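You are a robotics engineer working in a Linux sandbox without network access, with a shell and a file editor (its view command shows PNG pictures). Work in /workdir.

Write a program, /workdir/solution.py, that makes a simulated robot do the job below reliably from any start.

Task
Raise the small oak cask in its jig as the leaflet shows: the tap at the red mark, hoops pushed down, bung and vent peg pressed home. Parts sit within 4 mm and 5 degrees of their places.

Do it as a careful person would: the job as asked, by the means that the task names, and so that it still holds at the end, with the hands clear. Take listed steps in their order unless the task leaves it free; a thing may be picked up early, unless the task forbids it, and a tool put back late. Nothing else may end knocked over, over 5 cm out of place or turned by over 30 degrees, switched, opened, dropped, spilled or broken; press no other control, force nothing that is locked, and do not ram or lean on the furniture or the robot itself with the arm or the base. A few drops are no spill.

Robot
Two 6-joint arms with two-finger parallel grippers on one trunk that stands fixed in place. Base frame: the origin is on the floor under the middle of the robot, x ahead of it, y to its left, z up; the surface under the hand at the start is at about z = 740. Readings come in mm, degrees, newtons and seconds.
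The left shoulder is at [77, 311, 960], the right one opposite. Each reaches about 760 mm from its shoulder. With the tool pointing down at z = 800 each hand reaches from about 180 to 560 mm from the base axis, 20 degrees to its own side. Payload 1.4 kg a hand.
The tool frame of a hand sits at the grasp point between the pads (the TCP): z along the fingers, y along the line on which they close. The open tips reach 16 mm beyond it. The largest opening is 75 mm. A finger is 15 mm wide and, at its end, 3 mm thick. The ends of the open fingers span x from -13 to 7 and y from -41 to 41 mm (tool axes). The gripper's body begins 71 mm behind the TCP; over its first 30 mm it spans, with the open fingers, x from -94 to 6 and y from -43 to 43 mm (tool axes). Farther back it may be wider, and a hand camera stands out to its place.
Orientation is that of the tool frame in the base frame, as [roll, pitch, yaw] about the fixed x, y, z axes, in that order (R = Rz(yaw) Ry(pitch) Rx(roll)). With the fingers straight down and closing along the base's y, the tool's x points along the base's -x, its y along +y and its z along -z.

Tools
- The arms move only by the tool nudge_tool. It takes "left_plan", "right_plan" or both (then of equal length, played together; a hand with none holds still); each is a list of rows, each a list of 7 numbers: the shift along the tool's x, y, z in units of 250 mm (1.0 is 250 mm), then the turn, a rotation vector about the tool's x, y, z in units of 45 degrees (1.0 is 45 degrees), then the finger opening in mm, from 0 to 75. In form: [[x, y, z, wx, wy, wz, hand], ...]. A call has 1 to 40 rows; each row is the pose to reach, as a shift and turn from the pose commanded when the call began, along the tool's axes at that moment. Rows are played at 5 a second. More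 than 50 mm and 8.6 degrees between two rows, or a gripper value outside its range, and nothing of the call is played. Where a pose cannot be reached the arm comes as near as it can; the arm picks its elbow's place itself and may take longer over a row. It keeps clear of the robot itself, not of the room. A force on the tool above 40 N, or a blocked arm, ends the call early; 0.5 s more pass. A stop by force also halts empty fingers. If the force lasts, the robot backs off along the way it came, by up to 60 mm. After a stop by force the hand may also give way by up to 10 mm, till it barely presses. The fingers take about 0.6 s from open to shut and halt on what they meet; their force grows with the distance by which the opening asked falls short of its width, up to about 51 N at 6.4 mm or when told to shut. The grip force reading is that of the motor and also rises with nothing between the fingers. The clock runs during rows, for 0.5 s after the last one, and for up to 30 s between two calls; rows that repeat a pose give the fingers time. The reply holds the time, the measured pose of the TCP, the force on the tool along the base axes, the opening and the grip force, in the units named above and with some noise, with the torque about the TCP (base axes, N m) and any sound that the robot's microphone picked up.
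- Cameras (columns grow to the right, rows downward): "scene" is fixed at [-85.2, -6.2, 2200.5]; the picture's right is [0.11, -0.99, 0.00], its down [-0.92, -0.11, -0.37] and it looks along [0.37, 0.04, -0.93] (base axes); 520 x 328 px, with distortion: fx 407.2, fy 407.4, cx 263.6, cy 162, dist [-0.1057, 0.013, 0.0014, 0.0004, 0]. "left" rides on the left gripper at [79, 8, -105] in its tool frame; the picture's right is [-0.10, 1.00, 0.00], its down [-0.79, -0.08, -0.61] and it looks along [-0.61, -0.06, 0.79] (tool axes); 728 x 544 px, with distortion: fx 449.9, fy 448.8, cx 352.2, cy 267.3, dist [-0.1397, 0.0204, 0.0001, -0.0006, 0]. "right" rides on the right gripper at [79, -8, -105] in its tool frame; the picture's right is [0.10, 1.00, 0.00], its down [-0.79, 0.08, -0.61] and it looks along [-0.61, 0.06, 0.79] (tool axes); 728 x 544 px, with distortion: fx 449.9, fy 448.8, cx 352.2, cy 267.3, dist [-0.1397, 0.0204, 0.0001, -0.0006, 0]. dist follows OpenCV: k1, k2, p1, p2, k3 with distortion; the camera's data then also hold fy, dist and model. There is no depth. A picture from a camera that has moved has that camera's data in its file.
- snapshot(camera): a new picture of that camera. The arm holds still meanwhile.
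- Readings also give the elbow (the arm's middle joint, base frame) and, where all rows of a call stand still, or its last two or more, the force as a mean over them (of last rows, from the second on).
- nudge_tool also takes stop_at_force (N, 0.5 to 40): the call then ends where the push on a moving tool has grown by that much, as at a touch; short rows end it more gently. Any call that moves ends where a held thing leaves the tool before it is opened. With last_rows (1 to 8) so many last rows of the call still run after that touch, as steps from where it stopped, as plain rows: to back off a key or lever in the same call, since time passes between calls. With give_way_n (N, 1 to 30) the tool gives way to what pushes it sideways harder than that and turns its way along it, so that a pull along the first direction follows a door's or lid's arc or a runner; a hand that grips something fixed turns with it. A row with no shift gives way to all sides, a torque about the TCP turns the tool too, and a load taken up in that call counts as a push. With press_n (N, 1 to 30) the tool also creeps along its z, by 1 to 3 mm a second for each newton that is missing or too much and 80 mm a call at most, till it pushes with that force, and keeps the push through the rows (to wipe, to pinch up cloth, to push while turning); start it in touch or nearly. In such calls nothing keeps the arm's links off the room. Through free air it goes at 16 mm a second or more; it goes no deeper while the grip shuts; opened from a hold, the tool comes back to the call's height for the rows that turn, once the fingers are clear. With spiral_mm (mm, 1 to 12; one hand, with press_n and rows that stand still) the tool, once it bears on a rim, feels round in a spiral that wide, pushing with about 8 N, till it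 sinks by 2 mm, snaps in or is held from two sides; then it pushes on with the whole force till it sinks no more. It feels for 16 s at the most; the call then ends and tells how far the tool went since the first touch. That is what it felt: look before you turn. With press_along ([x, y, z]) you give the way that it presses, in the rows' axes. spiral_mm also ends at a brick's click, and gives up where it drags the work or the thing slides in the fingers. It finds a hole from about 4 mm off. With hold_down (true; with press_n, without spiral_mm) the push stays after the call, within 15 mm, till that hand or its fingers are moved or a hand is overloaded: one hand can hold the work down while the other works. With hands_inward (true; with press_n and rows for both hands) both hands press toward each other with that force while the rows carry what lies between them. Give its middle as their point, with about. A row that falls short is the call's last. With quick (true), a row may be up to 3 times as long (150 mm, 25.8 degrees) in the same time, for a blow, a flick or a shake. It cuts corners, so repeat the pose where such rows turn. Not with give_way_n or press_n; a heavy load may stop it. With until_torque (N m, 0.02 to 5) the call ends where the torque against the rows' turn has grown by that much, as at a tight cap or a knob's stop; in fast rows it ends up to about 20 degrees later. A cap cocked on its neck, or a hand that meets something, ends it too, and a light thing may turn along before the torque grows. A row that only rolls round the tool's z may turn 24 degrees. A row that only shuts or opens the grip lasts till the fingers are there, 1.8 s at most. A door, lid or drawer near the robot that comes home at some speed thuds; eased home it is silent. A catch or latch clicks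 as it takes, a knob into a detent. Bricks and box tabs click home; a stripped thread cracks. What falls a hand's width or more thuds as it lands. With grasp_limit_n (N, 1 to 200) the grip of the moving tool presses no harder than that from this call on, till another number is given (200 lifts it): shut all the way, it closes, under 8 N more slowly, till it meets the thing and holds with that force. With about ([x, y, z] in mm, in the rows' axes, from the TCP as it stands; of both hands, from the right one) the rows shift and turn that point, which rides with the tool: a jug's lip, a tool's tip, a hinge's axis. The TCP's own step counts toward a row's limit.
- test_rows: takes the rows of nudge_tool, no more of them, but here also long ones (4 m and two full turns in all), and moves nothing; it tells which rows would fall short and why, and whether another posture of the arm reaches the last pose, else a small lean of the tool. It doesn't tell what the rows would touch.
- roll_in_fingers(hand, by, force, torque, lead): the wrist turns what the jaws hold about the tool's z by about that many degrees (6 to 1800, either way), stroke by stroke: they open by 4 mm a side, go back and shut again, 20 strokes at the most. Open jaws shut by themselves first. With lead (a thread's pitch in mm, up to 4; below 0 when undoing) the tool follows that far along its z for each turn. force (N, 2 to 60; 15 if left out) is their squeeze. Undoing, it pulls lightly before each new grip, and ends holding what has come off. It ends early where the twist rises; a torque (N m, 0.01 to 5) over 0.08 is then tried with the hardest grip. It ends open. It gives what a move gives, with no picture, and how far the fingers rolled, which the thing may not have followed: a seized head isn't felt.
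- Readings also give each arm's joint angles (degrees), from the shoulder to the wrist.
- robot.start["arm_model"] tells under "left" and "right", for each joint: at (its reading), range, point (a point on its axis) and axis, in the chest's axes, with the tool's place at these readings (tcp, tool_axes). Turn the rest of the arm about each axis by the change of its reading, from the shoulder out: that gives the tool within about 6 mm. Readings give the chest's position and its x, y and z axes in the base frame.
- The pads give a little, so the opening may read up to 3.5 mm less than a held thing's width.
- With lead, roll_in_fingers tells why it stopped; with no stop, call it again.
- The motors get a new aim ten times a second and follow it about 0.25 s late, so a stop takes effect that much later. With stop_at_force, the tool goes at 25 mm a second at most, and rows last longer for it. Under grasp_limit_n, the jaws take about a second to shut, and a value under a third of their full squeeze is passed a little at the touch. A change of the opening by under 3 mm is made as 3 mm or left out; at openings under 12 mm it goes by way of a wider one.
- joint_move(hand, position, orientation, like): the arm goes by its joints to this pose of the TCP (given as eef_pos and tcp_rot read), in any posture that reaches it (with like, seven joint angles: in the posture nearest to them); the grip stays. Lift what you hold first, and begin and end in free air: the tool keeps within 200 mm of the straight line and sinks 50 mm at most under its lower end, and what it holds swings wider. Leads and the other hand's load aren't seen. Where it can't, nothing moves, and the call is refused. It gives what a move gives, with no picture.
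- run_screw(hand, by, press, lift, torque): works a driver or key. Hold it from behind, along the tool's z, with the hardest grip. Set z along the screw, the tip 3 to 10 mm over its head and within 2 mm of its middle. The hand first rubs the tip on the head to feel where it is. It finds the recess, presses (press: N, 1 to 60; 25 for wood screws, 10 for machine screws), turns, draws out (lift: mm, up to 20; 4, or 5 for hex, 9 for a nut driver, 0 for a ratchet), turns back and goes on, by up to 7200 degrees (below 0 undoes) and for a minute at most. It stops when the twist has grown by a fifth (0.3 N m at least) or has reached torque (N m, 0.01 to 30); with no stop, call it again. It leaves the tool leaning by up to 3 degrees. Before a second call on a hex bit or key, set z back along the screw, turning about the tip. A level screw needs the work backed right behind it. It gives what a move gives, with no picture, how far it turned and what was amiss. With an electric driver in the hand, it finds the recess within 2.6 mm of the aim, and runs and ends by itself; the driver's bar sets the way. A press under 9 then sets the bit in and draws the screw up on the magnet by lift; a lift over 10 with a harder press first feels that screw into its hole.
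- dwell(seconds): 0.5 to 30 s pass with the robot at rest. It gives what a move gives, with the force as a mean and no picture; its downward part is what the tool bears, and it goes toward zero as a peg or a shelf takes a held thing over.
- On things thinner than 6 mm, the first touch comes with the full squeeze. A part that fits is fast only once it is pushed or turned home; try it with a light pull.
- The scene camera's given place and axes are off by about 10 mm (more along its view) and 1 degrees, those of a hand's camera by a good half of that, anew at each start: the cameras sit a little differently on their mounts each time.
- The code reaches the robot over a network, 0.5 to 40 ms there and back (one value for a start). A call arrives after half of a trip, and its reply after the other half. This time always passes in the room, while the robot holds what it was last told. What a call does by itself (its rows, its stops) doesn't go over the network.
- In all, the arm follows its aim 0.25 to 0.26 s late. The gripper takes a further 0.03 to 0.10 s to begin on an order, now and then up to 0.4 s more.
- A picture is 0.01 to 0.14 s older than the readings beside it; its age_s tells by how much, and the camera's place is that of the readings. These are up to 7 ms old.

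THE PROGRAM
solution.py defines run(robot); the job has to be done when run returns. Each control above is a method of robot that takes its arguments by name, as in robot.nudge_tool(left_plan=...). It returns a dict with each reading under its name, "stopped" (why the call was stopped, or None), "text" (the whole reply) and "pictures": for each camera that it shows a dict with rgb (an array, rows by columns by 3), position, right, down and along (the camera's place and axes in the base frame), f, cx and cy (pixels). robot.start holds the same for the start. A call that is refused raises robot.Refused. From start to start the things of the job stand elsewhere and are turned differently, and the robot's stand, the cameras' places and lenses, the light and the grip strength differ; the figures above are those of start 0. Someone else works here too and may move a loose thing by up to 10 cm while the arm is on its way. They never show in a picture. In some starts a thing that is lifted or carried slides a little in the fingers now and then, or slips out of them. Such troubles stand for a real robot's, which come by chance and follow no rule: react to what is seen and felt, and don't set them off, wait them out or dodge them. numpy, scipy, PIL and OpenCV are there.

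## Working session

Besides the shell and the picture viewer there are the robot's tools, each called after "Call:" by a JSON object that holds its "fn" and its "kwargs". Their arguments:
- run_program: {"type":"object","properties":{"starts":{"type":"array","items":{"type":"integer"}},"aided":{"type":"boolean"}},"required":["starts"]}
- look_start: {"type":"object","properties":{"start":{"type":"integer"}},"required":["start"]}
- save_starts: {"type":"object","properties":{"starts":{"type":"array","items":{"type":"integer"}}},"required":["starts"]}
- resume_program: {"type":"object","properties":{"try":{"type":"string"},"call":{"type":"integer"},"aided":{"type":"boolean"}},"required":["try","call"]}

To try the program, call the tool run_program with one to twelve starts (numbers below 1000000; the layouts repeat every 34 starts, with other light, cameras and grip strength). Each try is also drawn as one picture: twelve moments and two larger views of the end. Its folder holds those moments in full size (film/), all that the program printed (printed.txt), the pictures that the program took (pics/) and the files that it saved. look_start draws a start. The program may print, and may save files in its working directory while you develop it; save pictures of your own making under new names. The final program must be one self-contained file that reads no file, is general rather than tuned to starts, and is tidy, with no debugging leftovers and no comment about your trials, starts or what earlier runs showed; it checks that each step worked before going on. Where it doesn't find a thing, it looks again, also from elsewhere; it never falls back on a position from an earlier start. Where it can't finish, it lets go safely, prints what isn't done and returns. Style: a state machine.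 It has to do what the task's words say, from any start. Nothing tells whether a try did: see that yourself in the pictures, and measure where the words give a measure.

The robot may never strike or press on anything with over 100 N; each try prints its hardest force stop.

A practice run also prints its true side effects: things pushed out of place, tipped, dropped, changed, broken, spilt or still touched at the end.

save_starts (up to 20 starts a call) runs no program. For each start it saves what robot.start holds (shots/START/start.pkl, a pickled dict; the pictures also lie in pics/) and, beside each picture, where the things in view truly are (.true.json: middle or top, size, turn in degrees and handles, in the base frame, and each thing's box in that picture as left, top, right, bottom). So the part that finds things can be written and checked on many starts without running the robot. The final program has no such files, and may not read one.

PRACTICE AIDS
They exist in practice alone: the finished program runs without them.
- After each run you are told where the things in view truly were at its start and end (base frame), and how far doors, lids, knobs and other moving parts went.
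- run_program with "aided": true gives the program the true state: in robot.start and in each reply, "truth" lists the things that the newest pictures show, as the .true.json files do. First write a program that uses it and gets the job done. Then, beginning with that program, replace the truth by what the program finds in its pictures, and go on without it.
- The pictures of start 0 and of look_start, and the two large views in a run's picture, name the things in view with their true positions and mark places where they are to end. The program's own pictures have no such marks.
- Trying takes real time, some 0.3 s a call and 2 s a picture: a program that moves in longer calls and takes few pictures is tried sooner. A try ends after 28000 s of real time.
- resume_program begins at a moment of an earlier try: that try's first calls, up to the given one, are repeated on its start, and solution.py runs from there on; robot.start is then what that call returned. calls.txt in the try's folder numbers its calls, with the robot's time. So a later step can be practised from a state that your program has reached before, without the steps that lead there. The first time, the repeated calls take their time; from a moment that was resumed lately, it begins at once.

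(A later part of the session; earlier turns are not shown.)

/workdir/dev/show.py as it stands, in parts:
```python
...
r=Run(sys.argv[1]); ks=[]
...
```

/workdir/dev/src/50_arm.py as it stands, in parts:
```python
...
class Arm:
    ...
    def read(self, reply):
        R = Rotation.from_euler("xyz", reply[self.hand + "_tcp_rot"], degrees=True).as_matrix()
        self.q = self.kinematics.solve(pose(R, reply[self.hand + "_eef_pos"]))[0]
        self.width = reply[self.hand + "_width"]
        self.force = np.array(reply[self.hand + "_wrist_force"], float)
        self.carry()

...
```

```bash
cd /workdir/dev; for f in core.py off.py show.py dbg.py surv.py exp2.py exp3.py dims.py ba3.py world.py lay.py build.py; do echo "#### $f"; cat $f; done
```

```text
#### core.py
"""dev: load the source parts into this namespace"""
import glob as _g, os as _o, pickle, sys, time
for _f in sorted(_g.glob('/workdir/dev/src/*.py')):
    if not _o.path.basename(_f).startswith('99'): exec(compile(open(_f).read(),_f,'exec'))
np.set_printoptions(precision=2,suppress=True,linewidth=220)
sys.path.insert(0,'/workdir/dev')
from sheet import sheet, gam
def overlay(view,bodies,scene,scale=1,crop=None,g=0.7,meas=True):
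    im=gam(view.rgb[:,:,::-1],g); im=cv2.resize(im,None,fx=scale,fy=scale,interpolation=cv2.INTER_CUBIC); P=[]
    for b in bodies:
        e=expect(view,b,scene)
        if len(e.points)<2: continue
        measure(e,5); w=shares(e.offset,e.strength,1.2).sum(1); P.append(e.pixels)
        for p,ww,f in zip(e.pixels,w,e.firm):
            c=((0,255,0) if f else (255,200,0)) if ww>0.5 else ((255,0,255) if f else (0,0,255))
            cv2.circle(im,tuple((((p+0.5)*scale-0.5)*16).round().astype(int)),int(12*max(1,scale/2)),c,-1,cv2.LINE_AA,4)
    if crop and P:
        c=(np.concatenate(P).min(0)+np.concatenate(P).max(0))/2*scale
        x0=int(np.clip(c[0]-crop[0]/2,0,max(0,im.shape[1]-crop[0]))); y0=int(np.clip(c[1]-crop[1]/2,0,max(0,im.shape[0]-crop[1])))
        im=im[y0:y0+crop[1],x0:x0+crop[0]]
    return im
#### off.py
from core import *
import glob,os,json,re
SH={k:v for k,v in list(globals().items()) if isinstance(v,Shape)}
def unsh(s):
    if isinstance(s,str): return SH[s]
    o=Shape(); o.planes,o.kinds,o.tubes,o.edges=s[1:5]; o._cover(s[5]); return o
class Run:
    def __init__(s,name):
        s.dir=glob.glob('/workdir/runs/%s*'%name)[0] if not os.path.isdir('/workdir/runs/'+name) else '/workdir/runs/'+name
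        s.fits,s.log=pickle.load(open(s.dir+'/fits.pkl','rb'))[:2]
        s.files=sorted([f for f in glob.glob(s.dir+'/pics/*.png') if not os.path.basename(f).startswith('000')],key=lambda f:int(os.path.basename(f).split('_')[0]))
        s.snaps=[int(l.split()[0]) for l in open(s.dir+'/calls.txt') if 'snapshot' in l]
        s.start=int(s.dir.split('start')[-1].split('_')[0])
    def rgb(s,meta):
        n,c=meta['id'].split('_'); n=int(n)
        f=s.dir+'/pics/000_%s.png'%c if n==0 else s.files[meta['k'] if 'k' in meta else s.snaps.index(n)]
        return cv2.imread(f)[:,:,::-1].copy()
    def view(s,meta,at,hand): 
        v=View(dict(meta,rgb=s.rgb(meta)),at,hand); v.meta=meta; return v
    def survey(s):
        V,jig,cal=s.log[0]; st=pickle.load(open('/workdir/shots/%d/start.pkl'%(s.start%34),'rb')); cell=Cell(SimpleNamespace(start=st))
        for h,a in cell.arms.items(): a.calibration.values,a.calibration.sightings,a.calibration.mounts=cal[h]
        cell.add('jig',JIG,jig); out=[]
        for meta,at,hand,q,bl in V:
            v=s.view(meta,at,hand); v.q=q; v.fingers=hand_shape(75); v.blockers=[Body(n,unsh(x),p) for n,x,p in bl]; v.cover(cell.own_hand(v)); out.append(v)
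        return cell,out
    def show(s,k,scale=1,crop=None,after=True):
        r=s.fits[k]; B=[Body(n,unsh(x),p1 if after else p0) for n,x,p0,p1 in r['B']]; out=[]
        for (meta,at,hand,sc),at1 in zip(r['views'],r['after']):
            v=s.view(meta,at1 if after else at,hand); im=overlay(v,[B[i] for i in r['bodies']],[B[i] for i in sc],scale,crop)
            cv2.putText(im:=np.ascontiguousarray(im),'#%d %s'%(k,meta['id']),(4,34),0,0.55,(0,255,255),1,cv2.LINE_AA); out.append(im)
        return out
#### show.py
from off import *
r=Run(sys.argv[1]); ks=[]
for a in sys.argv[2:]:
    if a.startswith('-'): continue
    ks+=list(range(int(a.split(':')[0]),int(a.split(':')[1]))) if ':' in a else [int(a)]
o=dict(a[1:].split('=') for a in sys.argv[2:] if a.startswith('-'))
sc=float(o.get('s',1)); crop=tuple(map(int,o['c'].split(','))) if 'c' in o else None
ims=[im[:int(440*sc)] if not crop else im for k in ks for im in r.show(k,sc,crop,not o.get('b'))]
sheet(ims,'/workdir/pics/a.png',int(o.get('n',2)),None,float(o.get('z',1)))
#### dbg.py
# ---- practice only
import pickle as _pk, time as _tm, sys as _sys, traceback as _tb
np.set_printoptions(precision=1,suppress=True,linewidth=200)
DBG=SimpleNamespace(snaps=0,calls=0,fits=[],truth={},t0=_tm.time(),clock=0,log=[])
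SHAPES={k:v for k,v in list(globals().items()) if isinstance(v,Shape)}
def P(*a):
    print('[%d %ds %ds]'%(DBG.calls,DBG.clock,_tm.time()-DBG.t0),*[('%.2f'%x if isinstance(x,(float,np.floating)) else x) for x in a],flush=True)
class Rec:
    def __init__(s,r): s._r=r; s.start=r.start; s.Refused=r.Refused; [p.__setitem__('id','000_'+c) for c,p in (r.start.get('pictures') or {}).items()]; DBG.truth=r.start.get('truth',[])
    def __getattr__(s,n):
        f=getattr(s._r,n)
        def g(**k):
            r=f(**k); DBG.calls+=1; DBG.clock=r.get('clock',DBG.clock)
            for c,p in (r.get('pictures') or {}).items(): p['id']='%03d_%s'%(DBG.calls,c); p['k']=DBG.snaps; DBG.snaps+=1
            if r.get('truth'): DBG.truth=r['truth']
            if r.get('stopped') or any(w in r['text'] for w in ('short','sound','heard','reach','click','thud')): P('REPLY',n,r.get('stopped'),[l for l in r['text'].split('\n') if not l.startswith(('left_','right_','chest','clock'))])
            if 'clock' in r and 'left_eef_pos' in r: DBG.last=r
            return r
        return g
_vinit=View.__init__
def _vi(s,picture,at,hand=None):
    _vinit(s,picture,at,hand); s.meta={k:v for k,v in picture.items() if k!='rgb'}
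View.__init__=_vi
def _sh(sh):
    for k,v in SHAPES.items():
        if v is sh: return k
    return ('raw',sh.planes,sh.kinds,sh.tubes,sh.edges,sh.corners)
_fit=fit
def fit(views,bodies,scene,loose,coarse=()):
    ids={}; B=[]
    def ref(b):
        if b not in ids: ids[b]=len(B); B.append([b,b.pose.copy()])
        return ids[b]
    rec=dict(call=DBG.calls,by=_sys._getframe(1).f_code.co_name,views=[(v.meta,v.pose.copy(),v.hand,[ref(b) for b in scene(v)]) for v in views],bodies=[ref(b) for b in bodies])
    key=lambda t:('v',views.index(t)) if isinstance(t,View) else ('b',ref(t))
    rec['loose']=[([key(t) for t in l.seats if not isinstance(t,View) or t in views],l.sigma,l.frame,l in coarse) for l in loose]
    r=_fit(views,bodies,scene,loose,coarse)
    rec['B']=[(b.name,_sh(b.shape),p,b.pose.copy()) for b,p in B]; rec['after']=[v.pose.copy() for v in views]; rec['res']=[vars(r[b]) for b in bodies]
    DBG.fits.append(rec)
    if rec['by'] not in QUIET: P(' fit#%d'%(len(DBG.fits)-1),rec['by'],[v.meta['id'] for v in views][:3],' '.join('%s %.2f/%.2f/%d'%(b.name,r[b].share,r[b].faint,r[b].count) for b in bodies),*[l.state*l.sigma for l in loose[:4]])
    return r
QUIET={'sight_fingers','sight_jig','refine'}
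def guarded(f):
    def run(robot):
        try: f(Rec(robot))
        except BaseException: _tb.print_exc(file=_sys.stdout)
        _pk.dump((DBG.fits,DBG.log),open('fits.pkl','wb'))
    return run
import io as _io, glob as _gl
def _glob_ids():
    G={k:v for k,v in globals().items() if isinstance(v,(Shape,Pinch,type)) and not k.startswith('_') and getattr(v,'__module__',None)==Shape.__module__}
    G.update({'PIN%d'%i:p for i,p in enumerate(PINCHES.values())}); return G
def ckpt(tag,obj,robot):
    G={id(v):k for k,v in _glob_ids().items()}
    class K(_pk.Pickler):
        def persistent_id(s,o): return 'ROBOT' if o is robot else G.get(id(o))
    f=_io.BytesIO(); K(f).dump(obj)
    key=(round(DBG.last['clock'],1),tuple(np.round(DBG.last['left_eef_pos'],1)),tuple(np.round(DBG.last['right_eef_pos'],1)))
    _pk.dump((key,DBG.calls,f.getvalue()),open('ckpt_%04d.pkl'%DBG.calls,'wb')); P('CKPT',tag)
def restore(robot):
    st=robot.start
    if not st.get('clock'): return None
    G=_glob_ids(); best=None
    for f in _gl.glob('/workdir/runs/*/ckpt_*.pkl'):
        key,calls,data=_pk.load(open(f,'rb')); d=abs(key[0]-st['clock'])/20+norm(np.subtract(key[1],st['left_eef_pos']))+norm(np.subtract(key[2],st['right_eef_pos']))
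        if best is None or d<best[0]: best=(d,f,calls,data)
    class U(_pk.Unpickler):
        def persistent_load(s,k): return robot if k=='ROBOT' else G[k]
    DBG.calls=best[2]; DBG.last=st; P('RESUME',best[1],best[0]); return U(_io.BytesIO(best[3])).load()
def truth(name,near=None):
    T=[t for t in DBG.truth if name in t['name']]
    return T if near is None else min(T,key=lambda t:norm(np.subtract(t['centre'],near)),default=None)
def ut(T): return untwist(T)
#### surv.py
def survey(cell):
    views=[]
    for arm in cell.arms.values():
        v=cell.view_of(arm,cell.robot.start['pictures'][arm.hand]); cell.sight_fingers(v); views.append(v)
        arm.calibration.update(np.eye(4),np.zeros(3))
    for arm in sorted(cell.arms.values(),key=lambda a:-a.tool()[2,3]): cell.park(arm)
    for arm,spots in ((cell.arms['left'],[(430,400),(660,420),(660,120),(500,90)]),(cell.arms['right'],[(440,-380),(660,-250),(400,-130),(600,-30)])):
        for x,y in spots:
            Q=cell.viewpoints(arm,np.array([x,y,750.]),(300,420),(45,88))
            cams=arm.tool(Q)@arm.calibration.mount()
            steep=unit(cams[:,:3,3]-[x,y,750])[:,2]
            arm.travel(Q[np.argmax(steep-np.abs(Q[:,5])/300-np.abs(Q[:,4])/300)],25); views.append(cell.look(arm))
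        if 'jig' not in cell.bodies:
            at=cell.sight_jig(views[-1]); cell.add('jig',JIG,at)
        cell.jig_free=arm.hand=='left'
        views+=cell.calibrate(arm,(280,380),6 if arm.hand=='left' else 4)
        P(arm.hand,'jig',untwist(cell.bodies['jig'].pose),np.round(arm.calibration.values,2).tolist(),arm.calibration.misfit)
        cell.park(arm)
    cell.renew(views)
    P(find_rack(cell,views,'rack 1'),find_rack(cell,views,'rack 2'),find_tap(cell,views),[find_flat(cell,views,n,s) for n,s in (('iron 1',IRON),('iron 2',IRON),('copper',COPPER),('bottom',BOTTOM),('head',HEAD))],find_tray(cell,views))
    find_leaflet(cell,views); cell.fences.remove(cell.unseen); cell.note(cell.robot.dwell(seconds=0.5))
    if cell.bodies['iron 1'].pose[1,3]>cell.bodies['iron 2'].pose[1,3]:
        a,b=cell.bodies['iron 1'],cell.bodies['iron 2']; a.pose,b.pose=b.pose,a.pose
#### exp2.py
@guarded
def run(robot):
    cell=restore(robot)
    if cell is None:
        cell=Cell(robot); survey(cell); ckpt('surveyed',cell,robot)
    jig=cell.bodies['jig']; hoop=cell.bodies['iron 1']
    m=plan_move(cell,hoop,PINCHES[IRON],jig.pose@shift(0,0,14)@AROUND); arm=m.arm
    P(arm.hand,ut(m.grasp),m.cost)
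    o=pick(cell,m); P('picked',arm.width,ut(m.hold@arm.grip),o.doubt)
    goal=lambda h:raised(m.target,h)@inv(arm.grip)
    arm.travel(arm.solve(goal(30))[0])
    for h in (17,):
        o=observe(cell,[arm],[jig],[(hoop,[1.5,1.5,1.5,2,2,2],np.eye(4))]); P('local',ut(inv(arm.calibration.tool(arm.q))@arm.tool()),'grip',ut(m.hold@arm.grip),o.doubt)
        arm.slide(goal(h),5); P(arm.settle(goal(h),0.8,arm.grip[:3,3]))
    o=observe(cell,[arm],[jig],[(hoop,[1.5,1.5,1.5,2,2,2],np.eye(4))]); P('hoop in jig',ut(inv(jig.pose)@hoop.pose))
    m.target=shift(0,2.5,0)@m.target
    arm.slide(goal(-3),3); P('down',ut(inv(jig.pose)@hoop.pose),arm.force)
    arm.take(None); arm.set_opening(10); arm.slide(raised(arm.tool(),35),5)
    o=observe(cell,[arm],[jig],[(hoop,[1.5,1.5,1.5,2,2,0],np.eye(4))]); P('hoop in jig',ut(inv(jig.pose)@hoop.pose))
    ckpt('hoop',cell,robot)
    # stiffness
    T=jig.pose@shift(-15,0,28)@turn(2,-25)@DOWN@turn(1,-20)@shift(-4,0,-15.8)
    arm.travel(arm.solve(raised(T,30))[0],opening=0); arm.slide(raised(T,-2),3); q0=arm.command.copy(); Tc=arm.kinematics.tool(q0)
    for d in (0,5,10,20,30,45,60,45,30,15,0):
        arm.send([arm.kinematics.solve(raised(Tc,-d))[0]]*3); r=cell.note(robot.dwell(seconds=0.7))
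        J=arm.kinematics.jacobian(arm.q); J[:3]/=1000; tau=J.T@np.r_[arm.force,r['left_moment']]
        P(d,'tip',apply(inv(jig.pose)@arm.tool(),[4,0,15.8]),'F',arm.force,'M',np.round(r['left_moment'],2).tolist(),'dq',np.round(arm.command-arm.q,2).tolist(),'tau',np.round(tau,2).tolist())
    arm.slide(raised(T,40),5)
#### exp3.py
@guarded
def run(robot):
    cell=restore(robot)
    jig=cell.bodies['jig']; hoop=cell.bodies['iron 1']; b=cell.bodies['bottom']; hoop.pose=jig.pose@shift(0,0,15)
    TG=jig.pose@shift(0,0,28.5)@turn(2,[90,-90])
    m=plan_move(cell,b,PINCHES[BOTTOM],TG); arm=m.arm
    P(arm.hand,ut(m.grasp),ut(inv(m.grasp)@m.hold),m.cost)
    o=pick(cell,m); P('picked',arm.width,ut(m.hold@arm.grip),o.doubt)
    T=bring(arm,m.pinch,TG)
    for h in (14,9):
        o=observe(cell,[arm],[jig,hoop],[(b,[1.5,1.5,1.5,2,2,2],np.eye(4))]); P('local',ut(inv(arm.calibration.tool(arm.q))@arm.tool()),'grip',ut(m.hold@arm.grip),o.doubt,'rel',ut(inv(T)@b.pose))
        steer(arm,raised(T,h)); P('rel',ut(inv(T)@b.pose))
    arm.slide(raised(T,-3)@inv(arm.grip),3); P('down',ut(inv(T)@b.pose),arm.force)
    c=arm.command.copy()
    for f in (4,10,0):
        arm.send([c+arm.deflection(-f*UP,arm.grip[:3,3])]*4); P(f,ut(inv(T)@b.pose),arm.force)
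    arm.take(None); arm.set_opening(26); arm.slide(raised(arm.tool(),35),5)
    o=observe(cell,[arm],[jig,hoop],[(b,[1.5,1.5,1.5,2,2,2],np.eye(4))]); P('in jig',ut(inv(T)@b.pose),truth('bottom'))
    ckpt('bottom',cell,robot)
    s=[s for s in cell.staves() if s.shape is TAP_STAVE][0]; TG=(jig.pose@shift(0,0,15)@turn(2,180))[None]
    m=plan_move(cell,s,BY_FACES,TG); arm=m.arm; P(arm.hand,ut(m.grasp),m.cost)
    o=pick(cell,m); P('picked',arm.width,ut(m.hold@arm.grip),o.doubt)
    T=bring(arm,m.pinch,TG); ckpt('held',(cell,m,T),robot)
    other=cell.other(arm); V=[]
    for yaw,el,z,dist in ((0,(20,45),20,(170,260)),(0,(20,50),130,(130,220)),(60,(20,45),20,(170,260)),(60,(20,50),130,(130,220)),(-50,(20,45),20,(170,260)),(-50,(20,50),130,(130,220))):
        g=raised(T,40)@shift(58,0,0)@turn(2,yaw)@shift(-58,0,0)@inv(arm.grip); q,room=arm.solve(g)
        if room<3: P('no',yaw); continue
        if arm.gaps(q[None])[0]<12: cell.park(other)
        arm.travel(q)
        Q=cell.viewpoints(other,apply(s.pose,[58,0,z]),dist,el,20000,200); Q=Q[other.gaps(Q)>8] if len(Q) else Q
        if not len(Q): P('none',yaw,z); continue
        eye=apply(inv(s.pose),(other.tool(Q)@other.calibration.mount())[:,:3,3])-[58,0,z]
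        for want in (-90,0,90):
            d=np.abs(wrap(np.abs(heading(eye))-abs(want))) if want==0 else np.abs(wrap(heading(eye)-want))
            if d.min()<30:
                other.travel(Q[np.argmin(d+norm(eye)/10)]); observe(cell,[other],[],[(s,[3,3,3,1,1,1],np.eye(4))]); P(yaw,z,want,d.min())
#### dims.py
from core import *
G=dict(jx0=-95.,jx1=90.,jy=90.,jz=14.,ri=68.,ro=75.,rz=22.,dr=55.4,dz=28.,mx0=-93.8,mx1=-76.,my=12.8,mz=15.,
       hr=65.,hi=63.,hh=20.,cr=69.8,ci=67.8,ch=16.,br=55.2,bz=8.4,bl=40.,bw=8.4,bh=22.,er=55.6,ez=8.4,eb=18.6,eh=21.,ei=10.,
       kl=135.6,kx0=-27.,kx1=37.3,kz=26.3,tl=50.3,tw=22.3,tz=19.2,ur=15.,uh=35.,uz=21.,ui=4.,uo=-27.5,po=27.5,pr=6.,ph=42.,pz=22.,
       sa=17.7,R0=62.3,R1=62.3,R1b=63.5,R2=67.,R3=69.3,R4=69.3,R4b=67.5,R5=67.,R6=64.5,R6b=62.3,R7=62.3,R8=60.8,
       a0=53.,a1=53.,a2=57.,a3=59.5,a4=59.5,a5=57.,a6=54.,a7=53.,ar=56.5,z1=21.,z2=42.,z3=62.,z4=90.,z5=107.,z6=130.,z7=140.,z8=148.,z9=150.,tapz=42.)
def section(r,a,z,half,n=6):
    t=np.radians(np.linspace(-half,half,n+1)); w=a*np.tan(t[-1])
    return np.r_[np.c_[r*np.cos(t),r*np.sin(t),np.full(n+1,z)],[[a,-w,z],[a,w,z]]]
def stave(g,tap=False):
    s=Shape(6.); h=g['sa']
    for (r0,a0,z0),(r1,a1,z1) in [(('R0','a0',0),('R1','a1','z1')),(('R1b','a1','z1'),('R2','a2','z2')),(('R2','a2','z2'),('R3','a3','z3')),(('R3','a3','z3'),('R4','a4','z4')),
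        (('R4b','a4','z4'),('R5','a5','z5')),(('R5','a5','z5'),('R6','a6','z6')),(('R6b','a6','z6'),('R7','a7','z7'))]:
        s.block(np.r_[section(g[r0],g[a0],g.get(z0,0.),h),section(g[r1],g[a1],g[z1],h)],'oak')
    t=np.radians(np.linspace(-h,h,5))
    for k in range(4):
        s.block([(r*np.cos(a),r*np.sin(a),z) for a in t[k:k+2] for r,z in ((g['R7'],g['z7']),(g['R7'],g['z8']),(g['R8'],g['z9']),(g['ar'],g['z9']),(g['ar'],g['z7']))],'oak')
    if tap: s.box(64,96,-14,14,g['tapz']-14,g['tapz']+16,'unknown',False)
    return s
def jig(g):
    s=Shape(); s.box(g['jx0'],g['jx1'],-g['jy'],g['jy'],0,g['jz'],'jig').tube(g['ri'],g['ro'],g['jz']-1,g['rz'],'jig').prism(ring(g['dr'],0,10,18),g['jz']-1,g['dz'],'jig')
    return s.prism([[g['mx0'],-g['my']],[g['mx0'],g['my']],[g['mx1'],0]],g['mz']-.3,g['mz'],'mark')
def hoop(g): return Shape().tube(g['hi'],g['hr'],0,g['hh'],'iron')
def copper(g): return Shape().tube(g['ci'],g['cr'],0,g['ch'],'copper')
def bottom(g): return Shape().prism(ring(g['br'],0,10),0,g['bz'],'lid').box(-g['bl'],g['bl'],-g['bw'],g['bw'],1,g['bh'],'lid')
def head(g): return Shape(6).tube(g['ei'],g['er'],0,g['ez'],'lid').tube(g['ei'],g['eb'],1,g['eh'],'lid')
def rack(g): return Shape().box(-g['kl'],g['kl'],g['kx0'],g['kx1'],0,g['kz'],'pine')
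def tray(g): return Shape(5).box(-g['tl'],g['tl'],-g['tw'],g['tw'],0,g['tz'],'pine')
def bung(g): return Shape(3).tube(g['ui'],g['ur'],g['uz']-7,g['uh']-7,'rubber')
def peg(g): return Shape(2.5).tube(0,g['pr'],g['pz']-7,g['ph']-7,'pine')
from scipy.spatial import cKDTree
def ba(views,bodies,builders,loose,G,free,rounds,extra=lambda v:[],use=lambda v,b:True,prior=3.,tie=None,quiet=False):
    """bodies: list of Body with .kind; builders: kind->f(G)"""
    G0=dict(G); nud=np.r_[np.zeros((1,6)),1e-3*np.eye(6)]; nf=len(free)
    for reach,scale in rounds:
        S={k:f(G) for k,f in builders.items()}; D={}
        for b in bodies: b.shape=S[b.kind]
        for j,p in enumerate(free):
            g=dict(G); g[p]+=0.003
            for k,f in builders.items():
                if any(p.startswith(x) for x in PRE[k]): D[j,k]=f(g)
        N=nf+6*len(loose); A=np.eye(N); r=-np.concatenate([[(G[p]-G0[p])/prior for p in free]]+[l.state for l in loose]); stat={}
        for v in views:
            scene=[b for b in bodies if getattr(b,'only',None) is None or v in b.only]+extra(v)
            for b in bodies:
                if b not in scene or not use(v,b): continue
                e=expect(v,b,scene)
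                if len(e.points)<5: continue
                measure(e,reach); cols=[];J=[]; eye=(inv(b.pose)@v.pose)[:3,3]
                for j in range(nf):
                    if (j,b.kind) in D:
                        P=D[j,b.kind].outline(eye)[0]; d,i=cKDTree(P).query(e.points); P=np.where(d[:,None]<0.02,P[i],e.points)
                        cols.append(j); J.append(((v.project(apply(b.pose,P))-e.pixels)*e.normal).sum(1)/0.003*prior)
                for k,l in enumerate(loose):
                    if l.moves(e):
                        m=l.pixels(e,l.state+nud); cols+=range(nf+6*k,nf+6*k+6); J+=list(1e3*((m[1:]-m[0])*e.normal).sum(-1))
                w=shares(e.offset,e.strength,scale); stat.setdefault(b.kind,[]).append(np.c_[w.sum(1),(w*e.offset**2).sum(1),e.firm])
                if not J: continue
                J=np.array(J).T; w=w/(0.8*scale**2); A[np.ix_(cols,cols)]+=(J.T*w.sum(1))@J; r[cols]+=J.T@(w*e.offset).sum(1)
        C=np.linalg.inv(A); d=C@r*(1.4 if scale>1.3 else 1.1)
        for j,p in enumerate(free): G[p]+=d[j]*prior
        for k,l in enumerate(loose): l.set(l.state+d[nf+6*k:][:6])
    print(' '.join(f'{p}={G[p]:.2f}({np.sqrt(C[j,j])*prior:.2f})' for j,p in enumerate(free)))
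    for k,s in stat.items():
        s=np.concatenate(s); f=s[:,2]>0; print(k,len(s),f.sum(),'w firm %.2f soft %.2f rms %.2f'%(s[f,0].mean(),s[~f,0].mean() if (~f).any() else 0,np.sqrt(s[:,1].sum()/s[:,0].sum())))
    for b in bodies: b.shape=builders[b.kind](G)
PRE=dict(jig=('j','r','d','m'),hoop=('h',),copper=('c',),bottom=('b',),head=('e',),rack=('k',),tray=('t',),bung=('u',),peg=('p',),stave=('s','R','a','z'),tap=('s','R','a','z'))
BUILD=dict(jig=jig,hoop=hoop,copper=copper,bottom=bottom,head=head,rack=rack,tray=tray,bung=bung,peg=peg,stave=stave,tap=lambda g:stave(g,True))
#### ba3.py
from dims import *
L=pickle.load(open('/workdir/runs/006_start0/log.pkl','rb'))[:55]
TC,C,XO,_=pickle.load(open('/workdir/dev/tc2.pkl','rb'))
def mount(h):
    sg=1 if h=='left' else -1
    M=np.c_[[-0.0975*sg,0.9952,0],[-0.7873,-0.0771*sg,-0.6122],[-0.6093,-0.0597*sg,0.7907]]
    return pose(Rotation.from_matrix(M).as_matrix(),[79.2,7.8*sg,-105])
V=[View(r['pic'],T,r['cam']) for r,T in zip(L,TC)]
HS=hand_shape(75); M={}
for h,i in (('left',15),('right',41)):
    v=View(L[i]['pic'],on_table(0,0,0,300)@DOWN@mount(h),h); b=Body('hand',HS,on_table(0,0,0,300)@DOWN); l=Loose(v,[3.3,3.3,6.5,.35,.35,.35])
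    t=time.time(); r=fit([v],[b],lambda v:[b],[l],[l]); M[h]=inv(b.pose)@v.pose; print(h,r[b],l.state*l.sigma,np.sqrt(np.diag(l.covariance)),time.time()-t)
extra=lambda v:[Body('hand',HS,v.pose@inv(M[v.hand]))]
B=[];loose=[]
def add(kind,T,sig,piv=np.eye(4)):
    b=Body(kind,BUILD[kind](G),T); b.kind=kind; B.append(b); b.l=Loose(b,sig,piv); loose.append(b.l); return b
for n,k in (('jig','jig'),('hoop1','hoop'),('hoop2','hoop'),('copper','copper'),('bottom','bottom'),('head','head'),('rackL','rack'),('rackR','rack'),('tray','tray')):
    add(k,on_table(*XO[n]),[.5,.5,0,0,0,.5])
for n in ('rackL','rackR'):
    for k in range(-2,3): add('tap' if (n,k)==('rackR',-2) else 'stave',on_table(*XO[n])@shift(52*k,1,6)@turn(2,-90)@shift(-61,0,0),[1.5,1.5,.1,.7,1.5,1.5],shift(60,0,30))
add('bung',on_table(*XO['tray'])@shift(-27.5,0,7),[2,2,0,1,1,0]); add('peg',on_table(*XO['tray'])@shift(27.5,0,7),[3,3,0,2,2,0])
loose+=[Loose(v,[1.5,1.5,1.5,.3,.3,.3]) for v in V]
if __name__=='__main__':
    free=[p for p in G if p not in ('hh','ch','bh','eh','uo','po','tapz','z9','uh','kx0','z1','z2','z3','z5','R0','R1','a0','a1')]
    t=time.time(); ba(V,B,BUILD,loose,G,free,[(10,4),(10,3),(8,2.5),(8,2),(6,1.5),(6,1.2),(6,1.2)],extra,prior=2.); print(time.time()-t)
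    for b in B[9:]: print(b.name,b.l.state*b.l.sigma)
    pickle.dump((G,[b.pose for b in B],[v.pose for v in V],M),open('/workdir/dev/tc3.pkl','wb'))
    idx=[24,25,26,49,51,52]
    sheet([overlay(V[i],B,B+extra(V[i]),2)[:760,400:1200] for i in idx],'/workdir/pics/a.png',3,idx)
#### world.py
from core import *
from lay import layout
JIGS=pickle.load(open('/workdir/dev/jigs.pkl','rb'))
def world(i):
    T=layout(i); cell=Cell(SimpleNamespace(start=pickle.load(open(f'/workdir/shots/{i}/start.pkl','rb'))))
    g=lambda n:[t for t in T if t['name']==n]
    j=JIGS[i][:2] if i not in (3,12) else (485,85)
    cell.add('jig',JIG,on_table(*j)); cell.fences.remove(cell.unseen)
    for k,t in enumerate(sorted(g('iron hoop'),key=lambda t:t['centre'][1])): cell.add('iron %d'%(k+1),IRON,on_table(*t['centre'][:2]))
    for n,m,s in (('copper','copper hoop',COPPER),('bottom','cask bottom',BOTTOM),('head','cask head',HEAD)):
        t=g(m)[0]; cell.add(n,s,on_table(*t['centre'][:2],t['yaw']))
    t=g('rubber bung')[0]; tr=cell.add('tray',TRAY,on_table(*t['centre'][:2],t['yaw']+90,7)@inv(TRAY_SEATS['bung']))
    cell.add('bung',BUNG,tr.pose@TRAY_SEATS['bung']); cell.add('peg',PEG,tr.pose@TRAY_SEATS['peg'])
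    L=[t for t in g('oak stave') if t['centre'][1]>150]; R=[t for t in g('oak stave') if t['centre'][1]<150]
    for n,S in (('rack 1',R),('rack 2',L)):
        yaw=S[0]['yaw']; c=np.mean([t['centre'][:2] for t in S],0)
        at=on_table(*c,yaw)@shift(-26*(5-len(S)),-1,0); cell.add(n,RACK,at)
        for k in range(5): cell.add(f'{n} stave {k}',TAP_STAVE if (n,k)==('rack 1',0) else STAVE,at@SOCKETS[k])
    cell.leaflet.pose=on_table(max(740,j[0]+250),0)@turn(1,12); cell.leaflet.shape=Shape().box(0,200,j[1]-230,j[1]+200,-20,330,'unknown',False)
    for a in cell.arms.values(): a.q=np.array([18.0*(1 if a.hand=='left' else -1),-22,118,50,0,0])
    return cell
def lean(G): return np.degrees(np.arctan2(-G[2,0]*-1,-G[2,2]))
if __name__=='__main__':
  for i in range(34):
    cell=world(i); J=cell.bodies['jig'].pose; B=cell.bodies; out=[]; t=time.time()
    def go(n,targets):
        m=plan_move(cell,B[n],PINCHES[B[n].shape],targets)
        out.append('%s:%s'%(n,'--' if m is None else '%s%d(%.1f)'%(m.arm.hand[0],lean(m.grasp).round(),m.cost))); B[n].pose=targets[0]
    go('iron 1',J@shift(0,0,14)@AROUND); go('bottom',J@shift(0,0,28)@turn(2,[90,-90]))
    for k,s in enumerate(cell.staves()): s.pose=J@shift(0,0,14)@turn(2,36*k)
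    go('copper',J@shift(0,0,162)@AROUND); B['copper'].pose=J@shift(0,0,104)
    go('iron 2',J@shift(0,0,160)@AROUND); B['iron 2'].pose=J@shift(0,0,144)
    go('head',J@shift(0,0,155)@AROUND); go('bung',J@shift(0,0,163)@AROUND); go('peg',J@shift(0,0,178)@AROUND)
    print(i,' '.join(out),round(time.time()-t,1))
#### lay.py
import json,glob,pickle,numpy as np
def layout(i):
    D={}
    for f in glob.glob(f'/workdir/shots/{i}/pics/*true.json'):
        for t in json.load(open(f))['things']: D[(t['name'],tuple(t['centre']))]=t
    return list(D.values())
if __name__=='__main__':
  for i in range(34):
    T=layout(i); s=pickle.load(open(f'/workdir/shots/{i}/start.pkl','rb'))
    g=lambda n:[t for t in T if t['name']==n]
    f=lambda t,y=1:'%d,%d'%tuple(t['centre'][:2])+(',%d'%t['yaw'] if y else '')
    st=g('oak stave'); L=[t for t in st if t['centre'][1]>150]
    print(i,np.round(s['chest position']).astype(int),'tap',*map(f,g('tap stave')),'L',len(L),*([np.mean([t['centre'][:2] for t in L],0).round().astype(int),L[0]['yaw']] if L else []),'| ir',*[f(t,0) for t in g('iron hoop')],'bo',*map(f,g('cask bottom')),'he',*[f(t,0) for t in g('cask head')],'cu',*[f(t,0) for t in g('copper hoop')],'bu',*map(f,g('rubber bung')),set(t['name'] for t in T)-{'tap stave','oak stave','iron hoop','cask bottom','cask head','copper hoop','rubber bung'} or '')
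#### build.py
import glob,sys,os
parts=[f for f in sorted(glob.glob('/workdir/dev/src/*.py'))]
s=''.join(open(f).read() for f in parts)
for x in sys.argv[1:]: s+='\n\n'+open('/workdir/dev/'+x).read()
compile(s,'solution.py','exec'); open('/workdir/solution.py','w').write(s); print(len(s.splitlines()),'lines')
```

```bash
cd /workdir/dev; cat ../runs/010_start0/printed.txt | cut -c1-260; ls ../runs/010_start0 ../runs/010_start0/pics; python show.py 010_start0 9:15 -n=2
```

```text
[90 0s 148s] RESUME /workdir/runs/009_start0/ckpt_0090.pkl 0.47
[90 0s 148s] left [ 27.4   2.7  27.1 157.2  27.7 -65.1] [-0.3  2.7  0.3 14.1  0.  14.1] 3.35
[93 179s 154s]  fit#0 observe ['093_left'] bottom 0.93/0.84/52 [ 1.   0.6  2.5 -0.1  0.1  0.9]
[98 183s 159s]  fit#1 observe ['098_left'] bottom 0.94/0.81/58 [ 0.2 -0.1  0.4 -0.  -0.2  0.1]
[104 190s 168s]  fit#2 observe ['104_left'] bottom 0.91/0.72/43 [-2.3  0.   1.3  0.   0.1  0.1]
[104 190s 168s] picked 15.10 [-2.3  0.   1.4  0.   0.1  0.1] [array([0.3, 0.1, 0.1, 0.1, 0.1, 0.3])]
[107 196s 178s]  fit#3 observe ['107_left'] jig 0.97/0.77/71 iron 1 0.83/0.69/35 [ 0.7  2.3 -3.4  0.4  0.2  0.1]
[107 196s 178s]  fit#4 observe ['107_left'] jig 0.97/0.77/72 iron 1 0.83/0.69/35 bottom 0.90/0.78/43 [ 0.2  0.   0.1  0.  -0.1 -0. ] [ 0.  0. -0.  0.  0.  0.]
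[107 196s 178s] local [ 3.8  0.8  0.8  0.1  0.4 -0.2] grip [-2.2  0.1  1.5  0.1  0.1  0. ] [array([0.3, 0.1, 0.1, 0.1, 0.1, 0.3])] rel [ 4.5 -2.1 29.1 -0.2 -0.5  0.3]
[112 202s 186s] rel [-0.9  1.4 14.7  0.3  0.   0.1]
[114 203s 189s]  fit#5 observe ['114_left'] jig 0.96/0.79/58 iron 1 0.81/0.69/26 [-0.2 -0.1 -0.3 -0.1  0.1 -0.1]
[114 203s 189s]  fit#6 observe ['114_left'] jig 0.95/0.79/58 iron 1 0.81/0.69/26 bottom 0.94/0.78/44 [-0.1  0.  -0.1  0.   0.   0. ] [ 0. -0.  0. -0. -0. -0.]
[114 203s 189s] local [ 4.1  0.6  1.   0.3  0.3 -0.2] grip [-2.2  0.1  1.4  0.1  0.1  0.1] [array([0.3, 0.1, 0.1, 0.1, 0.1, 0.3])] rel [-1.1  1.4 14.5  0.3  0.2  0.1]
[119 208s 196s] rel [ 1.8 -0.4  8.5  0.1 -0.   0.3]
[120 210s 198s] down [-0.4  0.1  2.  -0.  -0.   0. ] [0.3 2.1 3.8]
[121 211s 200s] 4 [ 1.3  0.9 -1.3  0.1 -0.3 -0.1] [-2.1  0.5  8.2]
[122 212s 202s] 10 [ 2.8  0.9 -3.1  0.2 -0.7  0. ] [ 0.4  0.5 13.3]
[123 214s 205s] 0 [-0.1  0.1 -0.5 -0.1 -0.  -0.2] [-0.3  0.8  2.7]
[127 218s 210s]  fit#7 observe ['127_left'] jig 0.97/0.72/51 iron 1 0.77/0.87/56 [ 0.4 -0.   0.6 -0.  -0.  -0. ]
[127 218s 210s]  fit#8 observe ['127_left'] jig 0.97/0.77/51 iron 1 0.78/0.87/55 bottom 0.95/0.78/59 [-0.1 -0.5  1.4 -0.  -0.1  0.3] [-0. -0.  0. -0. -0.  0.]
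[127 218s 210s] in jig [-0.2 -0.4  0.9 -0.1 -0.2  0.1] [{'name': 'cask bottom', 'centre': [490.0, 90.0, 780.0], 'size': [110.0, 105.0, 22.0], 'yaw': -90.0, 'tilt': 0, 'foot_top_z': [769.0, 791.0]}]
[127 218s 210s] CKPT bottom
[127 218s 210s] right [ 57.7   6.6 148.2 104.1 104.1 -37.9] 3.09
[130 227s 219s]  fit#9 observe ['130_right'] rack 2 stave 0 0.65/0.38/25 [ 9.2 -5.1  3.7  0.  -1.  -0.4]
[135 232s 223s]  fit#10 observe ['135_right'] rack 2 stave 0 0.65/0.47/29 [-0.3 -0.6 -0.  -0.3  0.9  0.4]
[142 240s 236s]  fit#11 observe ['142_right'] rack 2 stave 0 0.69/0.52/19 [ 1.5 -1.5  0.8  5.2  4.8  2.6]
[142 240s 236s] picked 7.80 [-10.3   8.3   6.6   5.2   4.8   2.6] [array([0.2, 1. , 0.3, 0.6, 0.2, 0.5])]
[144 255s 262s] CKPT held
[150 274s 293s]  fit#12 observe ['150_left'] rack 2 stave 0 0.57/0.58/17 [ 5.3 -0.7 -1.5 -0.2  0.7  0.1]
[150 274s 293s] 0 20 -90 1.07
[153 284s 309s]  fit#13 observe ['153_left'] rack 2 stave 0 0.63/0.29/54 [ 2.2  0.4  0.6 -1.3 -0.1  0.6]
[153 284s 309s] 0 20 0 0.60
[158 299s 331s]  fit#14 observe ['158_left'] rack 2 stave 0 0.42/0.58/34 [ 2.2 -2.4 -2.5  1.5 -4.2  0.6]
[158 299s 331s] 0 130 -90 6.66
[161 308s 345s]  fit#15 observe ['161_left'] rack 2 stave 0 0.90/0.60/55 [-0.8 -1.  -5.2 -4.8 -1.1 -0.4]
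[161 308s 345s] 0 130 0 0.33
[161 308s 345s] no 60
[161 308s 345s] no 60
[167 330s 384s]  fit#16 observe ['167_left'] rack 2 stave 0 0.93/0.50/54 [-2.9 -3.3 -6.  -4.4 -2.4 -0.7]
[167 330s 384s] -50 20 0 3.68
[172 343s 407s]  fit#17 observe ['172_left'] rack 2 stave 0 0.85/0.38/51 [-6.2 -1.9 -5.7 -3.8 -0.5 -0.7]
[172 343s 407s] -50 130 0 5.35
../runs/010_start0:
calls.txt
ckpt_0127.pkl
ckpt_0144.pkl
film
film.png
fits.pkl
pics
printed.txt
solution.py

../runs/010_start0/pics:
113_left.json
113_left.png
117_left.json
117_left.png
122_left.json
122_left.png
129_left.json
129_left.png
132_left.json
132_left.png
140_left.json
140_left.png
154_left.json
154_left.png
158_right.json
158_right.png
163_right.json
163_right.png
171_right.json
171_right.png
181_left.json
181_left.png
184_left.json
184_left.png
190_left.json
190_left.png
194_left.json
194_left.png
201_left.json
201_left.png
207_left.json
207_left.png
```

View /workdir/pics/a.png

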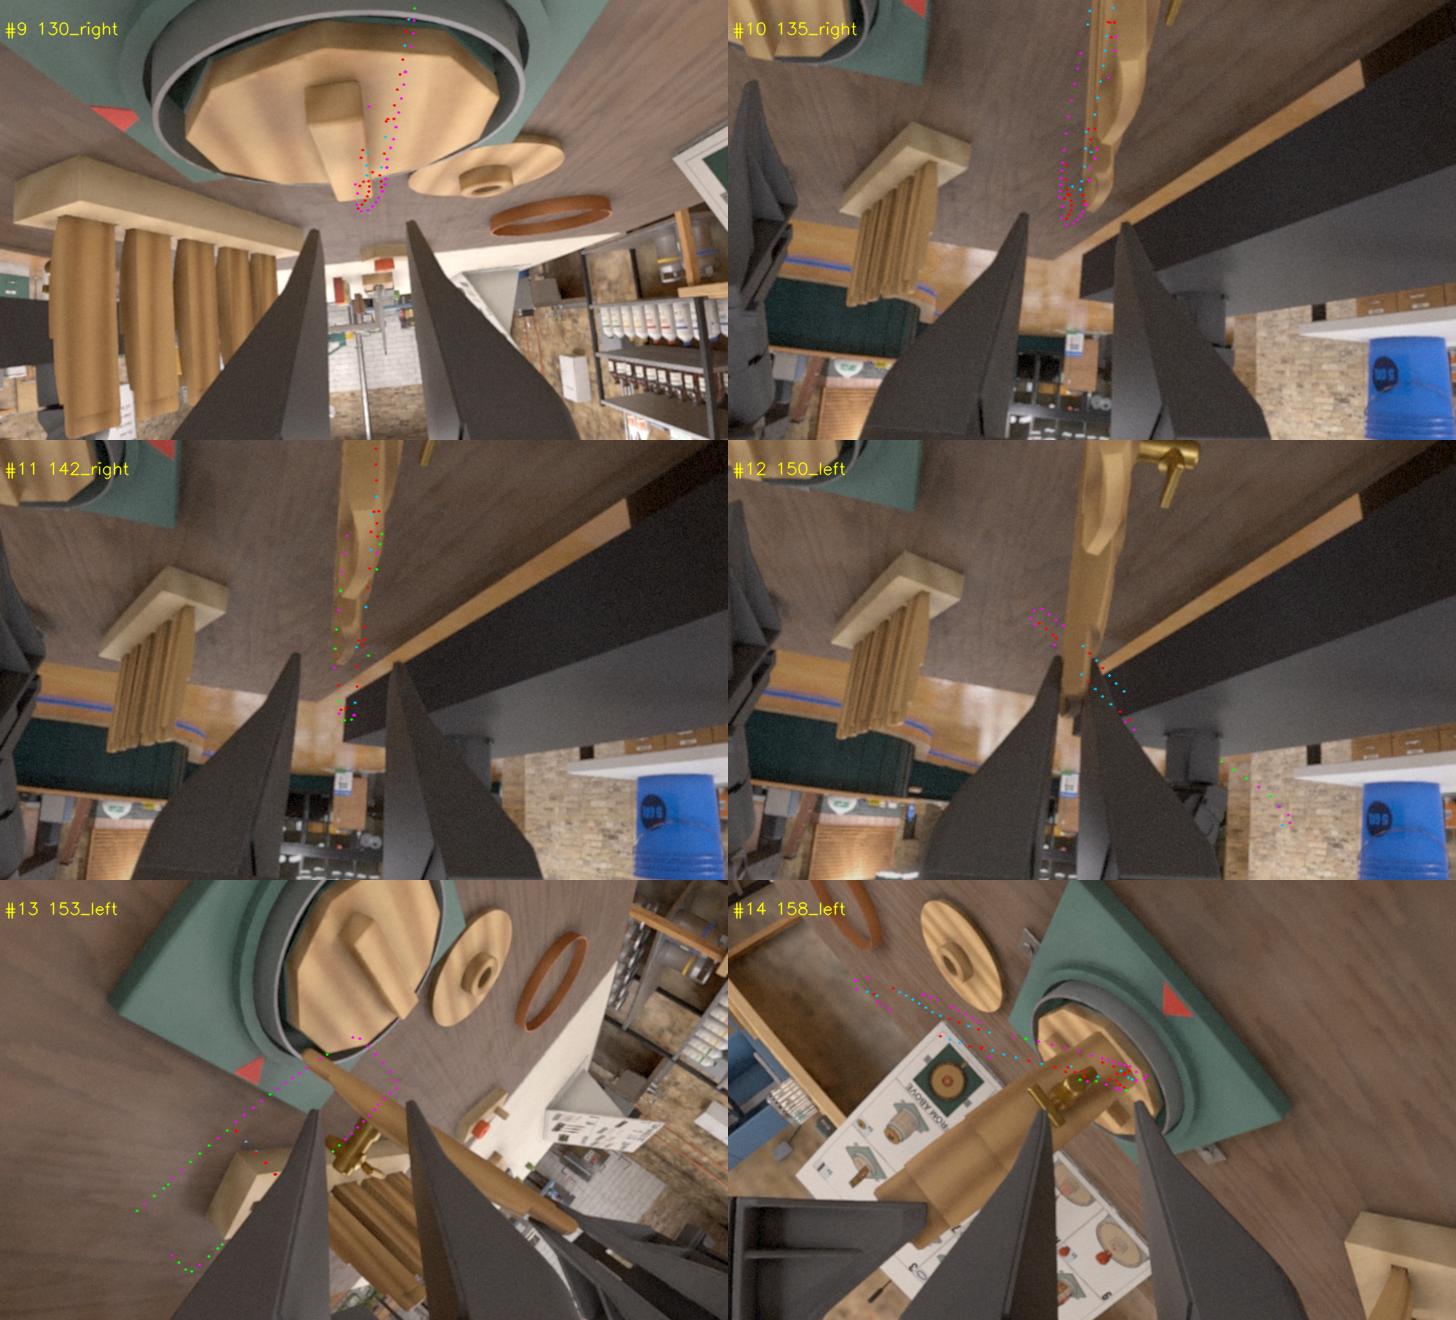

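```bash
cd /workdir/dev; python - <<'E'
import re
s=open('off.py').read()
s=s.replace("s.files[meta['k'] if 'k' in meta else s.snaps.index(n)]","s.files[meta['k']+s.skip if 'k' in meta else s.snaps.index(n)]")
s=s.replace("        s.start=int(","        ks=[v[0]['k'] for r in s.fits for v in r['views'] if 'k' in v[0]]; s.skip=len(s.files)-1-max(ks) if ks and 'RESUME' in open(s.dir+'/printed.txt').read(300) else 0\n        s.start=int(")
open('off.py','w').write(s)
E
python show.py 010_start0 9:15 -n=2; cp ../pics/a.png ../pics/b.png;  python show.py 010_start0 15:18 -n=2; cat ../runs/010_start0/calls.txt | sed -n 108,120p
```

```text
108 198.4 s nudge_tool
109 199.4 s nudge_tool
110 200.3 s nudge_tool
111 201.2 s nudge_tool
112 202.2 s nudge_tool
113 203.2 s dwell
114 203.3 s snapshot
115 204.7 s nudge_tool
116 205.6 s nudge_tool
117 206.5 s nudge_tool
118 207.5 s nudge_tool
119 208.4 s nudge_tool
120 210.0 s nudge_tool
```

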